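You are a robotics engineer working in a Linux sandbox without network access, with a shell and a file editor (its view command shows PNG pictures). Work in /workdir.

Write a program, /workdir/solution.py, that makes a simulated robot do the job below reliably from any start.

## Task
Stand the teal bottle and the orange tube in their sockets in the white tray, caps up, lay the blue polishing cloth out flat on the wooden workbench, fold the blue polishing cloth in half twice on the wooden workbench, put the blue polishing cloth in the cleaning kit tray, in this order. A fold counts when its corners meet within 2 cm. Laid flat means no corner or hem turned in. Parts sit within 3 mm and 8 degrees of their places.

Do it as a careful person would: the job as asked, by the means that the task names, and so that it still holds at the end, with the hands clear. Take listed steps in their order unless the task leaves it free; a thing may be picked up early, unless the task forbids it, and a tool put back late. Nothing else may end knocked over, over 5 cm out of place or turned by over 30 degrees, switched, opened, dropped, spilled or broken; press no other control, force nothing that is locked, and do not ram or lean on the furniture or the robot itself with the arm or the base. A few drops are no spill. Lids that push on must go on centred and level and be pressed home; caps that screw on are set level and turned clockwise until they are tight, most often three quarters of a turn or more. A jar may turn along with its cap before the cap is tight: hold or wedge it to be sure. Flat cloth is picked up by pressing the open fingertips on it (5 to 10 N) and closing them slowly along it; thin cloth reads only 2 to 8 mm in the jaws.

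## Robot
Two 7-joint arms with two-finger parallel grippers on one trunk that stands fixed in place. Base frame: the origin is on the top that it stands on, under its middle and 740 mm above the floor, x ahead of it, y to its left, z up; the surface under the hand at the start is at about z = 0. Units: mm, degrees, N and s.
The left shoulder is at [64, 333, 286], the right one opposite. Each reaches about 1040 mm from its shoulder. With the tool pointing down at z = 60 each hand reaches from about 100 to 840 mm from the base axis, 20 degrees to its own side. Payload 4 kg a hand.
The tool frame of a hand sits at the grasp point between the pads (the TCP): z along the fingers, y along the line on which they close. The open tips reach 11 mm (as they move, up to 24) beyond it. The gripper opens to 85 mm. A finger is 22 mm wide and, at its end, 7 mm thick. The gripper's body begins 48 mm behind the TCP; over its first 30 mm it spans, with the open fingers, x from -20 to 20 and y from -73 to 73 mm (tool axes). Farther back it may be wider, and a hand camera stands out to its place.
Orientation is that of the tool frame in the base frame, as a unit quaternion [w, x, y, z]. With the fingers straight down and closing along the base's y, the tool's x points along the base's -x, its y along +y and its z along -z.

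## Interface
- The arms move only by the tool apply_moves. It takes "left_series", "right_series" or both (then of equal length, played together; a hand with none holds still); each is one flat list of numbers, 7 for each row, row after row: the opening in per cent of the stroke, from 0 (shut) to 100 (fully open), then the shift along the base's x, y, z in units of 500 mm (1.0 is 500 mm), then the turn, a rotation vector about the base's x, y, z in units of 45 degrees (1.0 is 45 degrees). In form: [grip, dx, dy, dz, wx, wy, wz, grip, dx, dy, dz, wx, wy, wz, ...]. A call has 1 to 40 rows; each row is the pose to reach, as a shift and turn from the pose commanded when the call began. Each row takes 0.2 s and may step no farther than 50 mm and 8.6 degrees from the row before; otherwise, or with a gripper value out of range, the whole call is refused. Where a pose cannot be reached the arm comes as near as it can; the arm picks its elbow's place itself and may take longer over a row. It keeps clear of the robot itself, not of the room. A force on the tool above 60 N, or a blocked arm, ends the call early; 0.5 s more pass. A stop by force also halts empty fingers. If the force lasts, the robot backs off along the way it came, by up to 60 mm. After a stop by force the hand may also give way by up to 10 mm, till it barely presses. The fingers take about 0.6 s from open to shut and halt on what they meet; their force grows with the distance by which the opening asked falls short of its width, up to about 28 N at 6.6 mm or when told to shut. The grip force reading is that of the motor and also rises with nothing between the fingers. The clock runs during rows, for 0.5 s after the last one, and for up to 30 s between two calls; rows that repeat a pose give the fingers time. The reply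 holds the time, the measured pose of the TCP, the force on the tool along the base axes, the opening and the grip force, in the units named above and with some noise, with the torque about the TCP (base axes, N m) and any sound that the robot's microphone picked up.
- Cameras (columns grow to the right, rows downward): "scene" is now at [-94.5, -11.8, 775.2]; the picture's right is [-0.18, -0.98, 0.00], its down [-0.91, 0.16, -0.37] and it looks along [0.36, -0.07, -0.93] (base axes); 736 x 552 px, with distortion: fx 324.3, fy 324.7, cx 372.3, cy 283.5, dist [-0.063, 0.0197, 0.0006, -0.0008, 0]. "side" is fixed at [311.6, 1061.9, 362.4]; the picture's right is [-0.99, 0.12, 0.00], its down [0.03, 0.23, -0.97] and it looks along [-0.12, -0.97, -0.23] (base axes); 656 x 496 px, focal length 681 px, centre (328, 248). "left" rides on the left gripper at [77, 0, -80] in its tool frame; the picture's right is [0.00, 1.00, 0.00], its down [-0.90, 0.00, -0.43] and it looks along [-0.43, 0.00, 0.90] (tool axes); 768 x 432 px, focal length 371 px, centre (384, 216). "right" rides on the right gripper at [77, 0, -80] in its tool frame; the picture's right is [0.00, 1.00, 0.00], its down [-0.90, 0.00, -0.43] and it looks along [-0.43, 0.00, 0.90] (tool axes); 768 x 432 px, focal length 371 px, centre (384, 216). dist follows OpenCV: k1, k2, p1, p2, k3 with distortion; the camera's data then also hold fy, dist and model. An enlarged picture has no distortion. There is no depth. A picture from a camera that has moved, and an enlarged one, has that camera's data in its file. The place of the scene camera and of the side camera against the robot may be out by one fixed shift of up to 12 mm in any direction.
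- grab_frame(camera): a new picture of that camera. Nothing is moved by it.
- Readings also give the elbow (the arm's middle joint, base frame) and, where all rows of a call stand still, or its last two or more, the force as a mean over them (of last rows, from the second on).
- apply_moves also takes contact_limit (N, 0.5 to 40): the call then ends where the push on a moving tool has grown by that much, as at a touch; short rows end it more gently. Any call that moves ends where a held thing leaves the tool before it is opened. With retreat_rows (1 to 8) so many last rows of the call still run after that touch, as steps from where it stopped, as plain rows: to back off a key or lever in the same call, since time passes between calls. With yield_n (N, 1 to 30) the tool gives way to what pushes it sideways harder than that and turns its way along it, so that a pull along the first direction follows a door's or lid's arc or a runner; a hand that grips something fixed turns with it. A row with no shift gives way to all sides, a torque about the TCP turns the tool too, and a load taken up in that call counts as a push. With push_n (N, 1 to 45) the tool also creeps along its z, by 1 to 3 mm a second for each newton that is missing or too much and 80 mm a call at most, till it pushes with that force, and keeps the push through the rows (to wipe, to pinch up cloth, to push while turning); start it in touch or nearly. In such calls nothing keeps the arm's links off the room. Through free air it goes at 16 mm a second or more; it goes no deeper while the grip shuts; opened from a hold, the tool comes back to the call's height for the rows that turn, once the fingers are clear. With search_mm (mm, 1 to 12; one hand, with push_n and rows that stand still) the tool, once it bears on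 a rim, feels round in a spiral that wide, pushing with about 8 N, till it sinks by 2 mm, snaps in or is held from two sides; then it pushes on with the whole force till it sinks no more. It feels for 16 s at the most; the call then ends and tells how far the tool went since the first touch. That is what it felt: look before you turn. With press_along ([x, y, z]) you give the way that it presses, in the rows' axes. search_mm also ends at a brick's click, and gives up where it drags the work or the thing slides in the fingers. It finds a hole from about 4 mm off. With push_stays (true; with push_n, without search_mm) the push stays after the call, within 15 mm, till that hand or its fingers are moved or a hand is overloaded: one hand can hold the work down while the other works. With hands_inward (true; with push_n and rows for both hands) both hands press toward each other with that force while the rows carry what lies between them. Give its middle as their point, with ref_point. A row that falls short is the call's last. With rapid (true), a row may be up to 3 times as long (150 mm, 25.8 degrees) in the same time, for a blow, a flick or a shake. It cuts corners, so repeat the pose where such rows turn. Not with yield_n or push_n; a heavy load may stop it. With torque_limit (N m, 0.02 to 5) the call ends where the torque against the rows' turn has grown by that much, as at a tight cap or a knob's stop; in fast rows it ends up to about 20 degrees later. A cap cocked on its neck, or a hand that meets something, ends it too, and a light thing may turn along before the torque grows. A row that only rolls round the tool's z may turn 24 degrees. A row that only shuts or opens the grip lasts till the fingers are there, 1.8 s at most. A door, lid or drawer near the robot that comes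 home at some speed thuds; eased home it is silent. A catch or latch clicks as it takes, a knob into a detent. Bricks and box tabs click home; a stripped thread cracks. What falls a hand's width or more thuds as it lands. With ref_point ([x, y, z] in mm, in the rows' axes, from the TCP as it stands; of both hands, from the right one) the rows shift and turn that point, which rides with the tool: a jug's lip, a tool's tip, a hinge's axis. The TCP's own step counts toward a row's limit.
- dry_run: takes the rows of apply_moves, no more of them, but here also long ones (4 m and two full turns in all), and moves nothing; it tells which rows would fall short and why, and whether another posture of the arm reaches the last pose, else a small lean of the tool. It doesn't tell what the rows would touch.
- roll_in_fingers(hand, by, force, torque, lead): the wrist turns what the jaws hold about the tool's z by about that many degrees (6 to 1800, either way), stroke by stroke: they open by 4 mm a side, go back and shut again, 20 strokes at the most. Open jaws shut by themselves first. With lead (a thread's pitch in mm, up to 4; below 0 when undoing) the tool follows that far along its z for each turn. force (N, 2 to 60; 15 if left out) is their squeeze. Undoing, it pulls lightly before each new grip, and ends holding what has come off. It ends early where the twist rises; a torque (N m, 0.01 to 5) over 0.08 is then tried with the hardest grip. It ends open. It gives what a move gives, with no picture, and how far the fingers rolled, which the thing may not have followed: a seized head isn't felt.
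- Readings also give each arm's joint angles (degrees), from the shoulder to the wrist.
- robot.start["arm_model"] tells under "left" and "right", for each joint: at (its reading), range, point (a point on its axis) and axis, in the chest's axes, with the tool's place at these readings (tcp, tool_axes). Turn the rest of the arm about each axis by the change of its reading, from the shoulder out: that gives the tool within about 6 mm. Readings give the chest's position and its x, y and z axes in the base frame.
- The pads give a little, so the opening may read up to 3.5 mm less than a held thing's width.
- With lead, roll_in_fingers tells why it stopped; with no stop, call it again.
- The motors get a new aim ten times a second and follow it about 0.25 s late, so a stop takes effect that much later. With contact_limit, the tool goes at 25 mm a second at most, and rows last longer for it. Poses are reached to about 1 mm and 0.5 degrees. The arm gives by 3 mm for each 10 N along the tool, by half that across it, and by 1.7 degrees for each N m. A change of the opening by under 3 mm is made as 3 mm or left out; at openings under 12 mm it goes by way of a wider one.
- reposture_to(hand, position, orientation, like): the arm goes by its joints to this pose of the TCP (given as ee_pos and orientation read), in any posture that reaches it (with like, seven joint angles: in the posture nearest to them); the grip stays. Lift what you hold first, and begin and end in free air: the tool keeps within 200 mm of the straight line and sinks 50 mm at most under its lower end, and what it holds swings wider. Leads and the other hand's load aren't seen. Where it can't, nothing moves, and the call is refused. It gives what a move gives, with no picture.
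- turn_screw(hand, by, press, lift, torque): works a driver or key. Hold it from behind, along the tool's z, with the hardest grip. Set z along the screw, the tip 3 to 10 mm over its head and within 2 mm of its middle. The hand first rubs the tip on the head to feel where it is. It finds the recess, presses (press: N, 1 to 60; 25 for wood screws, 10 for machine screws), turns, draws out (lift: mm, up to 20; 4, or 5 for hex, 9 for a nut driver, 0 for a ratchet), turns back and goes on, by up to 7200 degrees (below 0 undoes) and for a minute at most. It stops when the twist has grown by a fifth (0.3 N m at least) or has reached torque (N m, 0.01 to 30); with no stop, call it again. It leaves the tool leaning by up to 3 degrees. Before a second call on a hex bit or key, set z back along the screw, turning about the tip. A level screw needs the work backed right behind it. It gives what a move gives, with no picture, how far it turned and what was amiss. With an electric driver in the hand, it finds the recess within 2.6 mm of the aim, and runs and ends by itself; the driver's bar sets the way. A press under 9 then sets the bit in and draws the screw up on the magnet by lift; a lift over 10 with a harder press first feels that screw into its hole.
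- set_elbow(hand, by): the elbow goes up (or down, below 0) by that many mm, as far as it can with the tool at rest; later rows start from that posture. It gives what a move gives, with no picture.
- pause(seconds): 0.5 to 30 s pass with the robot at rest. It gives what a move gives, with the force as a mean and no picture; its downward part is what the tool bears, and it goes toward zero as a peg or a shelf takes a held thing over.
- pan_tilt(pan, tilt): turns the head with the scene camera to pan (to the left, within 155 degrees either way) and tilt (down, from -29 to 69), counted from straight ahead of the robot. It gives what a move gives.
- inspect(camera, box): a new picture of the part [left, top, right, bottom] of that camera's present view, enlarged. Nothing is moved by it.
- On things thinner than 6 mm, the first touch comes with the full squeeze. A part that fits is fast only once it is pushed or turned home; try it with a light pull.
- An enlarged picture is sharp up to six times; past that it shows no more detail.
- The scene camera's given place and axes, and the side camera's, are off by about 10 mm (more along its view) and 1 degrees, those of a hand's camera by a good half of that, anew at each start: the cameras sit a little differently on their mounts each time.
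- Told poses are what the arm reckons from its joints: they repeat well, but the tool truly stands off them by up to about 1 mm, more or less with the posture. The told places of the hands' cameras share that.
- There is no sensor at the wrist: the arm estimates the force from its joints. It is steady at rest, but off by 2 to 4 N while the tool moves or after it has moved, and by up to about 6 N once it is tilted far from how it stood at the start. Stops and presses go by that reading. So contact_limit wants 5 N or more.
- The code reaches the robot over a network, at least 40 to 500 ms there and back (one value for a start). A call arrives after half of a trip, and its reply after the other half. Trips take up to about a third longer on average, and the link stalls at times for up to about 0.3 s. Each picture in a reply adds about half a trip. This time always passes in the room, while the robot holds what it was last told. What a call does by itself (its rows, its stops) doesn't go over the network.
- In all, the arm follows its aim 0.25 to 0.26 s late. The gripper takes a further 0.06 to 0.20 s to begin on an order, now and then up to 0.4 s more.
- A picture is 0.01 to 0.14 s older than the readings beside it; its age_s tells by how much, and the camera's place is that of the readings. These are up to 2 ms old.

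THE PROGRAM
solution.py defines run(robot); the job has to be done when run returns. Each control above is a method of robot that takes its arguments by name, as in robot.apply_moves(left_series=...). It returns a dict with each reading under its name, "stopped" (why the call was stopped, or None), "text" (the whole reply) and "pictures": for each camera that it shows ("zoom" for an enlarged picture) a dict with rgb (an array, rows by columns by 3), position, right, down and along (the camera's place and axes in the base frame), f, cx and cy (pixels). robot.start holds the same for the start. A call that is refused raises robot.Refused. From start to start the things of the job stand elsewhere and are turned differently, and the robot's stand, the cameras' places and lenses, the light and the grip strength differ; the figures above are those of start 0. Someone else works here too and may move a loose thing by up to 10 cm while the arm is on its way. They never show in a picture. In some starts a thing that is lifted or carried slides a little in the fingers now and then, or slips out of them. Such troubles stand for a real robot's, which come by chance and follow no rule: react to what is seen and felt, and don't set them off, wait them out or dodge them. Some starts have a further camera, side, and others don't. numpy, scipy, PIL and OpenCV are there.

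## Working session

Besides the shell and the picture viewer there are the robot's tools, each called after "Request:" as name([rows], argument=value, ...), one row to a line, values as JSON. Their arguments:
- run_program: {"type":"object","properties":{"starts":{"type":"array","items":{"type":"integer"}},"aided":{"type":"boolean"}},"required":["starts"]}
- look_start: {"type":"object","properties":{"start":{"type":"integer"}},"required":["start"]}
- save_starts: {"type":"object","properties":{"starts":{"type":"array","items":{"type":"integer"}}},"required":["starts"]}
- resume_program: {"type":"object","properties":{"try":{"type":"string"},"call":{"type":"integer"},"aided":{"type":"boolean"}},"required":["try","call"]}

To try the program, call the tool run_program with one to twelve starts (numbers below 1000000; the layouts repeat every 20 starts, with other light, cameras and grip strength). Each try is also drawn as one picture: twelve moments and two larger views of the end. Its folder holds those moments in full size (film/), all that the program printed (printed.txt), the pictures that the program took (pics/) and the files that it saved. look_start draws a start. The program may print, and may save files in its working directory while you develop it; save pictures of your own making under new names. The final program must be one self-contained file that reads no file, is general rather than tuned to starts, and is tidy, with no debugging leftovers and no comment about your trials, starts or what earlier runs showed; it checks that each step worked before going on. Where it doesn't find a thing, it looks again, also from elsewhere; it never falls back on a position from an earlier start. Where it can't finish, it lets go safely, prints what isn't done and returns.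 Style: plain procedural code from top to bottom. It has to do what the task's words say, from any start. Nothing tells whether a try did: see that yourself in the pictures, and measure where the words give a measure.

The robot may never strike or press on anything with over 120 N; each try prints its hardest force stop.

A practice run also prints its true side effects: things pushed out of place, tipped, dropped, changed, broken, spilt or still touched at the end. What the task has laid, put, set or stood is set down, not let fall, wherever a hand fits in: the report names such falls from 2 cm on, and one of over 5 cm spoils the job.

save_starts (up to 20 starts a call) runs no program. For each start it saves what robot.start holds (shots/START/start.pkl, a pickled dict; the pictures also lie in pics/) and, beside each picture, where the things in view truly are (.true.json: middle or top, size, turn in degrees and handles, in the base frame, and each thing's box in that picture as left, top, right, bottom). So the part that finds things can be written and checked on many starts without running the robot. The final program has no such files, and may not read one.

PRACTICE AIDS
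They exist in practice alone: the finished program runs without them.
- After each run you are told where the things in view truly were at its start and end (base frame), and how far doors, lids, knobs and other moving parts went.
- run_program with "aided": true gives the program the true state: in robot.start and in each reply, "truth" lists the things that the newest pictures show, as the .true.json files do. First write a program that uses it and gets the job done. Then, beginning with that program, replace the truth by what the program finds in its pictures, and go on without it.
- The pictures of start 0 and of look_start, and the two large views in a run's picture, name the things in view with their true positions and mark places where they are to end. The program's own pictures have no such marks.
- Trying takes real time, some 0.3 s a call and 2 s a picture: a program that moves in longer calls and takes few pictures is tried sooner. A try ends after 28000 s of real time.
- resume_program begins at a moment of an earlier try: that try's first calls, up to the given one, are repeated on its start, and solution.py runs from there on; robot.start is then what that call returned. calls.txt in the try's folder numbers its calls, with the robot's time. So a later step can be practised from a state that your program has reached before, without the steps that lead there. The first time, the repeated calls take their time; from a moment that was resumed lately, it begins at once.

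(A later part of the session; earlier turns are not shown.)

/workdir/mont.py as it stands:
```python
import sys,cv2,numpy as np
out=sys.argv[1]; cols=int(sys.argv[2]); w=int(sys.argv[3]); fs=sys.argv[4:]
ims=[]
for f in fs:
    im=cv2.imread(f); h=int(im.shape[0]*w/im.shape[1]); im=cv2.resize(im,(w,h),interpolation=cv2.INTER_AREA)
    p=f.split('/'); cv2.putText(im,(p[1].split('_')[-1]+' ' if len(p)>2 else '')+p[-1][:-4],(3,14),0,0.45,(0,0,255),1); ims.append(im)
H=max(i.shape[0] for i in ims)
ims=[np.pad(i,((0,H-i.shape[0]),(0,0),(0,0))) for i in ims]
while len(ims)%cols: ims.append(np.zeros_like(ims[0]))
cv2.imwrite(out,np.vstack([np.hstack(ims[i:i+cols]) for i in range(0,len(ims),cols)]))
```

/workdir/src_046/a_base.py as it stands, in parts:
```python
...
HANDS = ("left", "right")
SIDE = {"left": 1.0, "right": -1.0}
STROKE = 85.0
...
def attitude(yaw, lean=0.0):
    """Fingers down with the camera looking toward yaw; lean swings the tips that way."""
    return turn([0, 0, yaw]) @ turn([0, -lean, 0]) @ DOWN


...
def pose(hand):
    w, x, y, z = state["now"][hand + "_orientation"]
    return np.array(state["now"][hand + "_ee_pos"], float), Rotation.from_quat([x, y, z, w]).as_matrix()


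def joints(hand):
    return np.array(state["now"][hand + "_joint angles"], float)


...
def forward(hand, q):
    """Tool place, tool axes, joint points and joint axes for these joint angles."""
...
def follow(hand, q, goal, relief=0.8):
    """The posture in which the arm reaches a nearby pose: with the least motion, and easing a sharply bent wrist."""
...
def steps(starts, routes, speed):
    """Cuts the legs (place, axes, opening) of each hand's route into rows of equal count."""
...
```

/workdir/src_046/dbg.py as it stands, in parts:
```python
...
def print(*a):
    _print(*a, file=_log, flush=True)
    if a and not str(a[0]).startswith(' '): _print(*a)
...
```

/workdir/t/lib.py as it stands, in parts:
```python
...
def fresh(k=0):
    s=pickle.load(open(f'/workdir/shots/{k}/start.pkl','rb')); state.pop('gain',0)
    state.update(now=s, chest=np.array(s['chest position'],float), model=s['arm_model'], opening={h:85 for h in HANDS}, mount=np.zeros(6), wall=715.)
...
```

View /workdir/v/a.png

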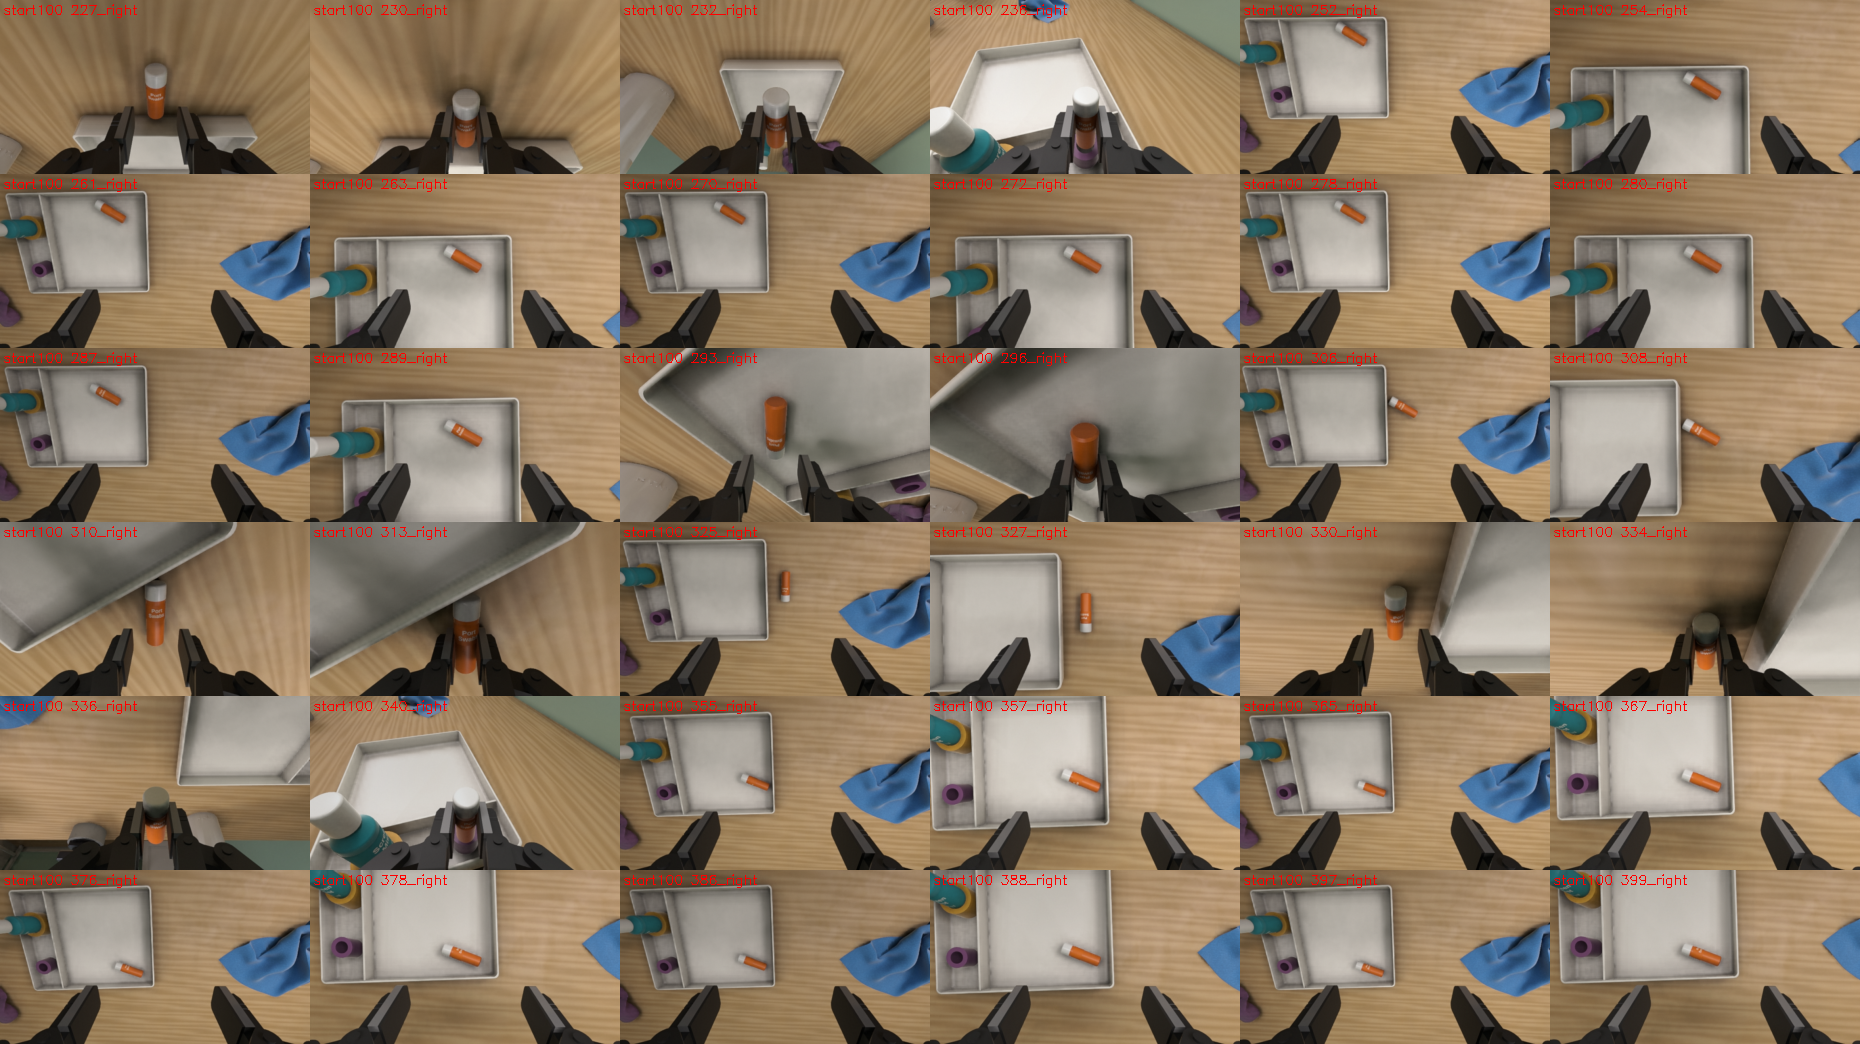

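```bash
cd /workdir; for s in 101 115 104; do echo $s; awk 'NR>28 && NR<62{printf "%s:%.1f:%s ", $1,$2,substr($4,1,5)}' runs/046_start$s/calls.txt; echo;  done; echo 100;  awk 'NR>28 && NR<196{printf "%s:%d:%s ", $1,$2,substr($4,1,3)}' runs/046_start100/calls.txt; P=runs/046_start100/pics; python3 mont.py v/a.png 7 270 $(for n in 032 036 046 049 053 056 068 070 074 077 087 089 093 096 098 108 110 112 115 128 130 134 137 146 148 153 156 158 169 171 175 178 190 192 196 199 201 205 217 220 222; do echo $P/${n}_right.png; done)
```

```text
101
29:65.9:grab_ 30:68.6:apply 31:69.8:apply 32:70.1:grab_ 33:71.9:apply 34:72.9:apply 35:74.2:apply 36:75.6:set_e 37:77.6:apply 38:87.6:repos 39:89.1:apply 40:89.3:grab_ 41:91.3:apply 42:91.6:grab_ 43:93.1:apply 44:103.3:repos 45:104.8:apply 46:105.1:grab_ 47:107.9:apply 48:109.3:apply 49:109.5:grab_ 50:111.6:apply 51:111.9:grab_ 52:122.1:repos 53:123.1:apply 54:124.2:apply 55:124.5:grab_ 56:127.0:apply 57:128.7:apply 58:130.5:apply 59:133.4:repos 60:134.9:apply 61:135.1:grab_ 
115
29:73.8:grab_ 30:76.8:apply 31:79.1:apply 32:79.7:grab_ 33:81.6:apply 34:82.8:apply 35:84.2:apply 36:85.9:set_e 37:88.4:apply 38:98.3:repos 39:100.2:apply 40:100.7:grab_ 41:103.2:apply 42:103.7:grab_ 43:105.7:apply 44:116.1:repos 45:117.9:apply 46:118.4:grab_ 47:121.5:apply 48:123.7:apply 49:124.3:grab_ 50:127.0:apply 51:127.7:grab_ 52:138.0:repos 53:139.3:apply 54:140.7:apply 55:141.2:grab_ 56:144.1:apply 57:145.9:apply 58:147.9:apply 59:151.3:repos 60:153.0:apply 61:153.7:grab_ 
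104
29:62.6:apply 30:63.9:apply 31:64.0:grab_ 32:65.9:apply 33:66.0:grab_ 34:75.8:repos 35:76.7:apply 36:77.7:apply 37:77.8:grab_ 38:80.1:apply 39:81.8:apply 40:83.4:apply 41:86.2:repos 42:87.5:apply 43:87.6:grab_ 44:90.6:repos 45:91.4:apply 46:91.5:grab_ 47:93.2:apply 48:93.3:grab_ 49:100.4:repos 50:101.8:apply 51:101.9:grab_ 52:104.0:apply 53:105.0:apply 54:105.1:grab_ 55:107.0:apply 56:107.1:grab_ 57:115.2:repos 58:116.0:apply 59:117.1:apply 60:117.3:grab_ 61:119.6:apply 
100
29:73:app 30:74:app 31:76:set 32:78:app 33:79:app 34:83:app 35:85:app 36:85:gra 37:87:rep 38:88:app 39:88:gra 40:98:rep 41:100:app 42:100:gra 43:102:app 44:103:app 45:104:gra 46:105:app 47:106:app 48:108:app 49:110:app 50:111:app 51:113:app 52:122:rep 53:124:app 54:124:gra 55:126:app 56:126:gra 57:135:rep 58:137:app 59:137:gra 60:139:app 61:140:app 62:140:gra 63:142:app 64:143:app 65:144:app 66:145:set 67:147:app 68:156:rep 69:158:app 70:158:gra 71:160:app 72:160:gra 73:171:rep 74:172:app 75:172:gra 76:175:app 77:177:app 78:177:gra 79:179:app 80:179:gra 81:181:rep 82:182:app 83:183:app 84:184:set 85:186:app 86:190:app 87:192:app 88:192:gra 89:194:app 90:194:gra 91:197:app 92:197:gra 93:200:app 94:201:app 95:201:gra 96:203:app 97:204:app 98:216:rep 99:217:app 100:220:app 101:221:app 102:222:app 103:232:rep 104:233:app 105:233:gra 106:236:app 107:236:gra 108:246:rep 109:247:app 110:247:gra 111:249:app 112:251:app 113:251:gra 114:253:app 115:253:app 116:255:app 117:256:set 118:258:app 119:267:rep 120:269:app 121:269:gra 122:270:app 123:270:gra 124:272:app 125:282:rep 126:283:app 127:283:gra 128:286:app 129:288:app 130:288:gra 131:290:app 132:290:gra 133:296:rep 134:296:app 135:297:app 136:299:set 137:301:app 138:302:set 139:303:app 140:307:app 141:308:app 142:308:gra 143:311:app 144:311:gra 145:317:rep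 146:318:app 147:319:gra 148:321:app 149:322:app 150:322:gra 151:324:set 152:325:app 153:326:app 154:332:rep 155:333:app 156:336:app 157:337:app 158:339:app 159:348:rep 160:350:app 161:350:gra 162:352:app 163:352:gra 164:362:rep 165:363:app 166:363:gra 167:365:app 168:366:app 169:367:gra 170:368:app 171:369:gra 172:378:rep 173:379:app 174:380:app 175:380:gra 176:383:app 177:384:pau 178:385:app 179:386:pau 180:387:app 181:388:pau 182:389:app 183:391:app 184:394:rep 185:395:app 186:395:gra 187:398:rep 188:399:app 189:399:gra 190:400:app 191:400:gra 192:402:app 193:408:rep 194:410:app 195:410:gra 
```

View /workdir/v/a.png

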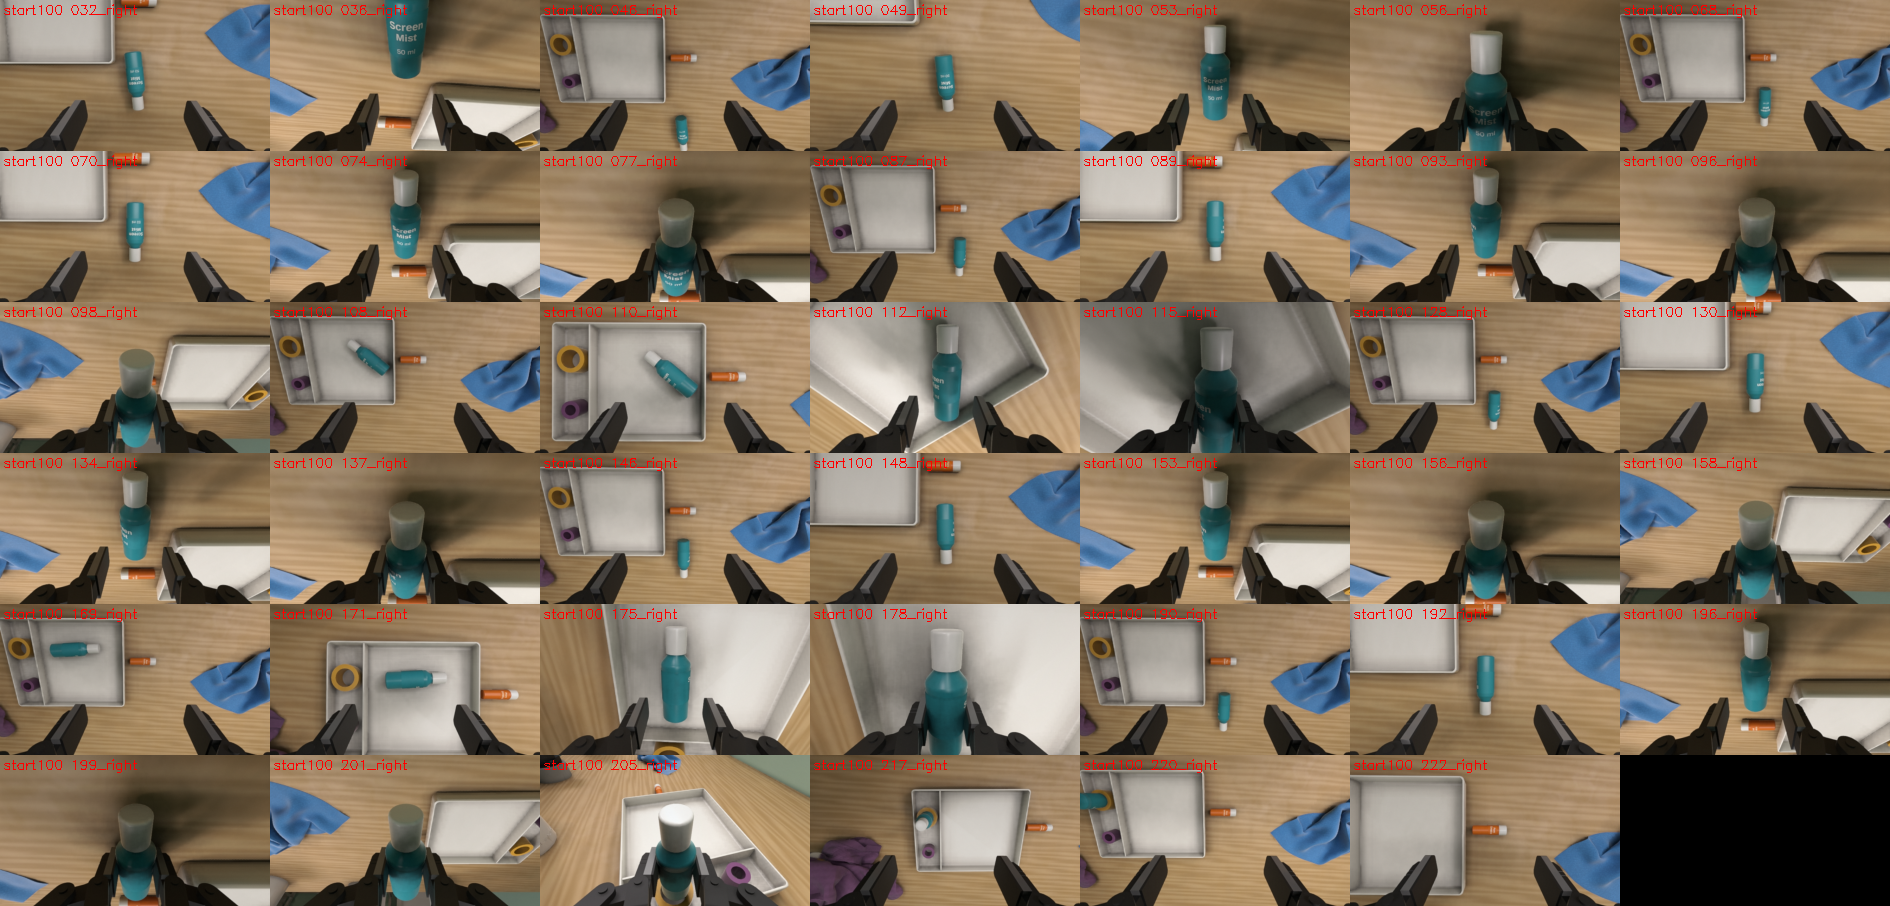

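```bash
cd /workdir; P=runs/046_start109/pics; L=$(ls $P | grep right.png | cut -c1-3 | awk '$1>95' | tr '\n' ' '); echo $L;  awk 'NR>100{printf "%s:%.1f:%s ", $1,$2,substr($4,1,3)}' runs/046_start109/calls.txt; python3 mont.py v/a.png 4 440 $(for n in $L; do echo $P/${n}_right.png; done | tail -12); cat runs/046_start117/calls.txt
```

```text
104 107 125 128 140 144 183 185 186 198 200
101:203.8:gra 102:205.4:set 103:208.0:app 104:208.2:gra 105:209.9:app 106:213.8:app 107:215.2:set 108:216.6:set 109:219.6:app 110:223.4:app 111:224.8:app 112:226.2:app 113:229.0:app 114:229.2:gra 115:230.8:set 116:233.4:app 117:235.5:app 118:235.8:gra 119:237.1:app 120:244.8:app 121:247.4:app 122:250.0:app 123:252.9:app 124:255.1:app 125:257.0:app 126:259.6:app 127:267.1:app 128:270.6:app 129:276.3:app 130:278.7:app 131:286.4:app 132:289.7:app 133:295.4:app 134:298.4:app 135:301.5:app 136:305.5:app 137:306.7:app 138:309.3:app 139:310.5:app 140:312.0:app 141:315.1:app 142:316.5:app 143:318.0:app 144:319.2:app 145:320.5:app 146:322.1:set 147:325.1:app 148:326.6:set 149:328.7:app 150:332.0:app 151:332.3:gra 152:333.9:app 153:334.1:gra 154:334.6:gra 155:339.0:app 156:341.3:app 157:343.9:app 158:345.8:app 159:347.4:app 160:349.9:app 161:351.8:app 162:354.8:app 163:358.2:app 164:360.7:app 165:360.9:gra 166:363.3:app 167:363.5:gra 168:364.7:app 169:366.4:app 1 3.3 s apply_moves
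2 4.1 s apply_moves
3 5.0 s apply_moves
```

View /workdir/v/a.png

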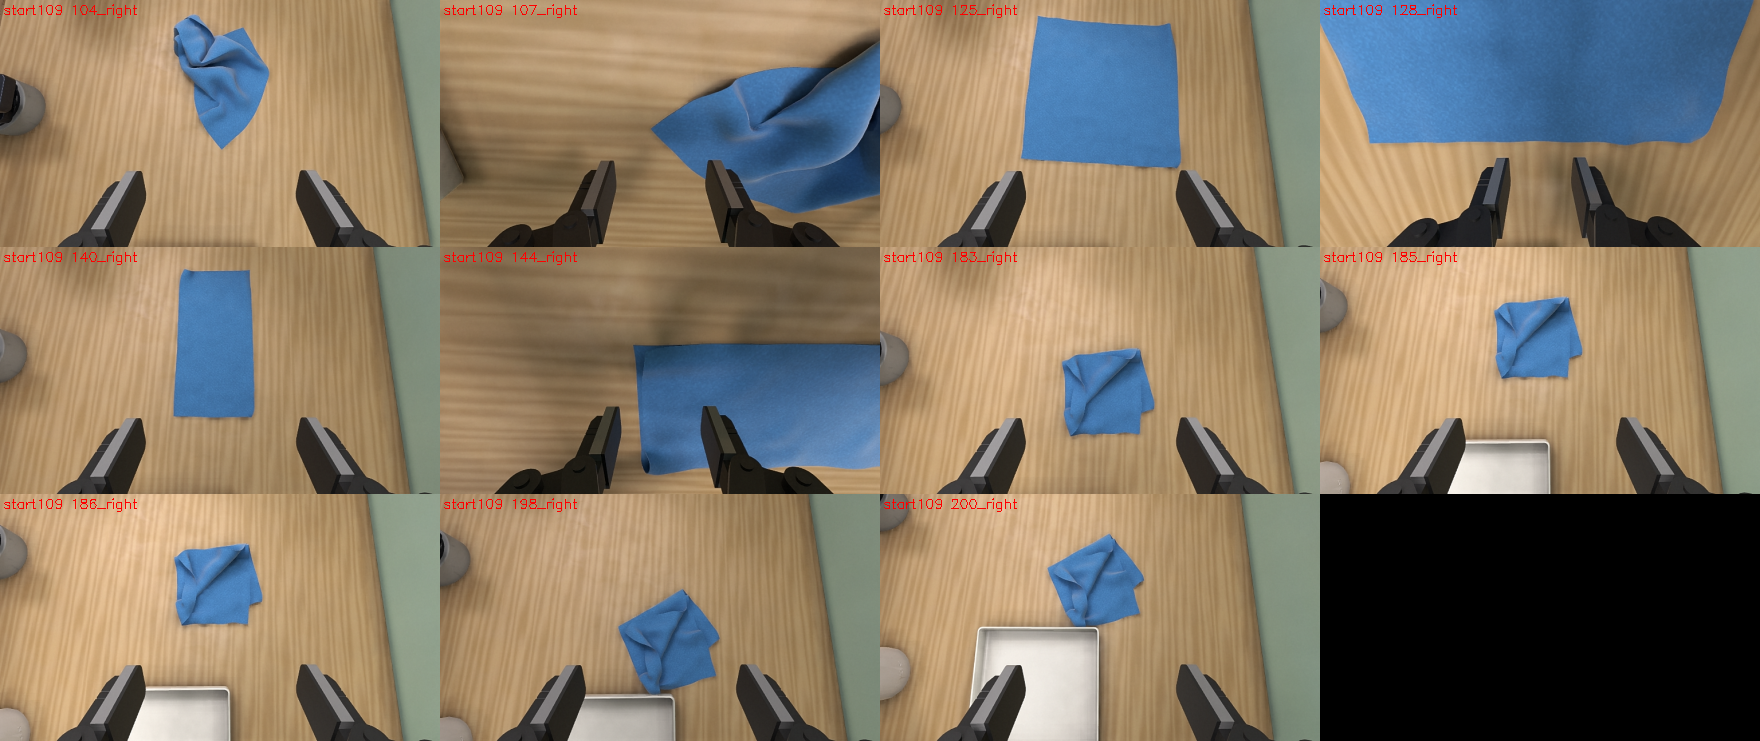

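Request:
save_starts(starts=[117,137,157,177,197,217,237,257,277,297,317,337,100,109,112,123,143,120,121,122])

```text
shots/117: start.pkl, pics/000_scene.true.json, pics/000_right.true.json, pics/000_left.true.json, pics/000_side.true.json
shots/137: start.pkl, pics/000_scene.true.json, pics/000_right.true.json, pics/000_left.true.json, pics/000_side.true.json
shots/157: start.pkl, pics/000_scene.true.json, pics/000_right.true.json, pics/000_left.true.json, pics/000_side.true.json
shots/177: start.pkl, pics/000_scene.true.json, pics/000_right.true.json, pics/000_left.true.json, pics/000_side.true.json
shots/197: start.pkl, pics/000_scene.true.json, pics/000_right.true.json, pics/000_left.true.json, pics/000_side.true.json
shots/217: start.pkl, pics/000_scene.true.json, pics/000_right.true.json, pics/000_left.true.json, pics/000_side.true.json
shots/237: start.pkl, pics/000_scene.true.json, pics/000_right.true.json, pics/000_left.true.json, pics/000_side.true.json
shots/257: start.pkl, pics/000_scene.true.json, pics/000_right.true.json, pics/000_left.true.json, pics/000_side.true.json
shots/277: start.pkl, pics/000_scene.true.json, pics/000_right.true.json, pics/000_left.true.json, pics/000_side.true.json
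shots/297: start.pkl, pics/000_scene.true.json, pics/000_right.true.json, pics/000_left.true.json, pics/000_side.true.json
shots/317: start.pkl, pics/000_scene.true.json, pics/000_right.true.json, pics/000_left.true.json, pics/000_side.true.json
shots/337: start.pkl, pics/000_scene.true.json, pics/000_right.true.json, pics/000_left.true.json, pics/000_side.true.json
shots/100: start.pkl, pics/000_scene.true.json, pics/000_right.true.json, pics/000_left.true.json, pics/000_side.true.json
shots/109: start.pkl, pics/000_scene.true.json, pics/000_right.true.json, pics/000_left.true.json, pics/000_side.true.json
shots/112: start.pkl, pics/000_scene.true.json, pics/000_right.true.json, pics/000_left.true.json, pics/000_side.true.json
shots/123: start.pkl, pics/000_scene.true.json, pics/000_right.true.json, pics/000_left.true.json, pics/000_side.true.json
shots/143: start.pkl, pics/000_scene.true.json, pics/000_right.true.json, pics/000_left.true.json, pics/000_side.true.json
shots/120: start.pkl, pics/000_scene.true.json, pics/000_right.true.json, pics/000_left.true.json, pics/000_side.true.json
shots/121: start.pkl, pics/000_scene.true.json, pics/000_right.true.json, pics/000_left.true.json, pics/000_side.true.json
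shots/122: start.pkl, pics/000_scene.true.json, pics/000_right.true.json, pics/000_left.true.json, pics/000_side.true.json
```

```bash
cd /workdir; cat > t/elb.py <<'EOF'
import sys,os
exec(open('/workdir/t/lib.py').read())
def sim(hand,q,route,start):
    P=[forward(hand,q)[2]]
    for row in steps({hand:start},{hand:route},200.0)[hand]:
        q=follow(hand,q,row); P.append(forward(hand,q)[2])
    return q,np.array(P)
if __name__=='__main__':
  for k in sorted(int(d) for d in os.listdir('/workdir/shots')):
    fresh(k); out=[]
    for hand in HANDS:
        st=pose(hand)
        opts=[sim(hand,joints(hand),[(np.array([230.0, SIDE[hand] * 520, 200.0]), attitude(SIDE[hand] * yaw), STROKE)],st) for yaw in (0,40,80)]
        q,P=min(opts,key=lambda o:abs(o[0][6])); i=P[:,3,0].argmax()
        out.append('%s p%s el0%s max%s row%d end%s'%(hand[0],np.round(st[0]).astype(int),np.round(P[0,3]).astype(int),np.round(P[i,3]).astype(int),i,np.round(P[-1,3]).astype(int)))
    if k%20==17 or k in (0,41,100,109,112,120,121,122,123,143): print(k,' | '.join(out))
EOF
python3 t/elb.py
```

```text
0 l p[278 253 334] el0[ 11 410 696] max[ 58 344 707] row10 end[ 58 344 707] | r p[ 447 -109  218] el0[ 244 -308  664] max[ 244 -308  664] row0 end[  63 -340  707]
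17 l p[403 221 218] el0[173 360 690] max[173 360 690] row0 end[ 62 341 706] | r p[ 362 -102  218] el0[ 173 -294  690] max[ 173 -294  690] row0 end[  65 -339  707]
41 l p[427 336 260] el0[164 480 665] max[164 480 665] row0 end[ 39 364 705] | r p[453 -80 218] el0[ 249 -280  658] max[ 249 -280  658] row0 end[  64 -339  706]
57 l p[444 314 269] el0[257 568 572] max[257 568 572] row0 end[-65 599 585] | r p[ 360 -108  218] el0[ 172 -300  690] max[ 172 -300  690] row0 end[  65 -339  706]
77 l p[537 323 262] el0[305 536 559] max[305 536 559] row0 end[-60 541 630] | r p[363 -99 261] el0[ 138 -279  696] max[ 138 -279  696] row0 end[  67 -338  707]
100 l p[500 441 218] el0[249 306 661] max[249 306 661] row0 end[ 66 338 706] | r p[459 -35 218] el0[ 255 -242  648] max[ 255 -242  648] row0 end[  65 -339  706]
109 l p[307 218 292] el0[122 459 682] max[122 459 682] row0 end[-62 550 623] | r p[ 448 -103  240] el0[ 238 -304  666] max[ 238 -304  666] row0 end[  63 -340  706]
112 l p[275 257 310] el0[  9 407 697] max[ 64 339 707] row10 end[ 64 339 707] | r p[372 -63 280] el0[ 160 -274  691] max[ 160 -274  691] row0 end[  66 -338  707]
117 l p[397 233 218] el0[161 358 693] max[161 358 693] row0 end[ 62 341 706] | r p[ 441 -597  294] el0[ 383 -291  552] max[ 383 -291  552] row0 end[ 325 -234  598]
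120 l p[448 308 268] el0[275 570 557] max[275 570 557] row0 end[-64 614 571] | r p[454 -73 219] el0[ 248 -273  658] max[ 248 -273  658] row0 end[  64 -339  706]
121 l p[284 247 342] el0[ 50 453 688] max[ 50 453 688] row0 end[-40 482 665] | r p[370 -68 270] el0[ 161 -275  691] max[ 161 -275  691] row0 end[  66 -338  707]
122 l p[435 327 264] el0[169 465 669] max[169 465 669] row0 end[ 48 355 706] | r p[371 -59 269] el0[ 167 -271  689] max[ 167 -271  689] row0 end[  66 -338  707]
123 l p[440 448 290] el0[174 615 574] max[174 615 574] row0 end[-62 549 624] | r p[460 -19 218] el0[ 255 -227  644] max[ 255 -227  644] row0 end[  65 -339  706]
137 l p[320 199 262] el0[ 69 334 706] max[ 69 334 706] row0 end[ 65 339 706] | r p[ 361 -107  218] el0[ 170 -297  691] max[ 170 -297  691] row0 end[  65 -339  706]
143 l p[260 272 303] el0[ 34 481 678] max[ 34 481 678] row0 end[-36 472 670] | r p[376 -13 276] el0[ 169 -231  680] max[ 169 -231  680] row0 end[  66 -338  707]
157 l p[397 232 218] el0[181 401 683] max[181 401 683] row0 end[ 57 346 706] | r p[ 360 -108  265] el0[ 124 -273  698] max[ 124 -273  698] row0 end[  67 -338  707]
177 l p[514 382 272] el0[348 124 514] max[348 124 514] row0 end[302 233 617] | r p[453 -79 282] el0[ 381 -382  553] max[ 381 -382  553] row0 end[ -50 -663  519]
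197 l p[408 213 218] el0[173 344 691] max[173 344 691] row0 end[ 63 340 707] | r p[371 -65 218] el0[ 181 -262  683] max[ 181 -262  683] row0 end[  66 -338  707]
217 l p[370 274 218] el0[162 460 673] max[162 460 673] row0 end[ 12 396 699] | r p[365 -91 218] el0[ 175 -283  688] max[ 175 -283  688] row0 end[  65 -339  706]
237 l p[315 206 279] el0[ 55 338 706] max[ 66 338 706] row11 end[ 66 338 706] | r p[367 -82 218] el0[ 177 -277  686] max[ 177 -277  686] row0 end[  65 -338  706]
257 l p[303 223 300] el0[ 27  74 619] max[ 82 244 698] row7 end[ 77 329 707] | r p[363 -98 218] el0[ 172 -288  690] max[ 172 -288  690] row0 end[  65 -339  707]
277 l p[393 238 218] el0[159 367 693] max[159 367 693] row0 end[ 62 342 706] | r p[ 360 -110  243] el0[ 157 -304  695] max[ 157 -304  695] row0 end[  65 -339  707]
297 l p[436 323 282] el0[244  76 567] max[249 205 641] row7 end[248 240 651] | r p[ 360 -108  218] el0[ 169 -298  691] max[ 169 -298  691] row0 end[  65 -339  707]
317 l p[414 201 286] el0[140  46 586] max[149 207 679] row8 end[128 291 699] | r p[368 -77 218] el0[ 180 -275  685] max[ 180 -275  685] row0 end[  65 -339  707]
337 l p[380 260 218] el0[167 436 679] max[167 436 679] row0 end[ 47 356 706] | r p[ 441 -596  293] el0[ 382 -291  554] max[ 382 -291  554] row0 end[ 322 -234  601]
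```

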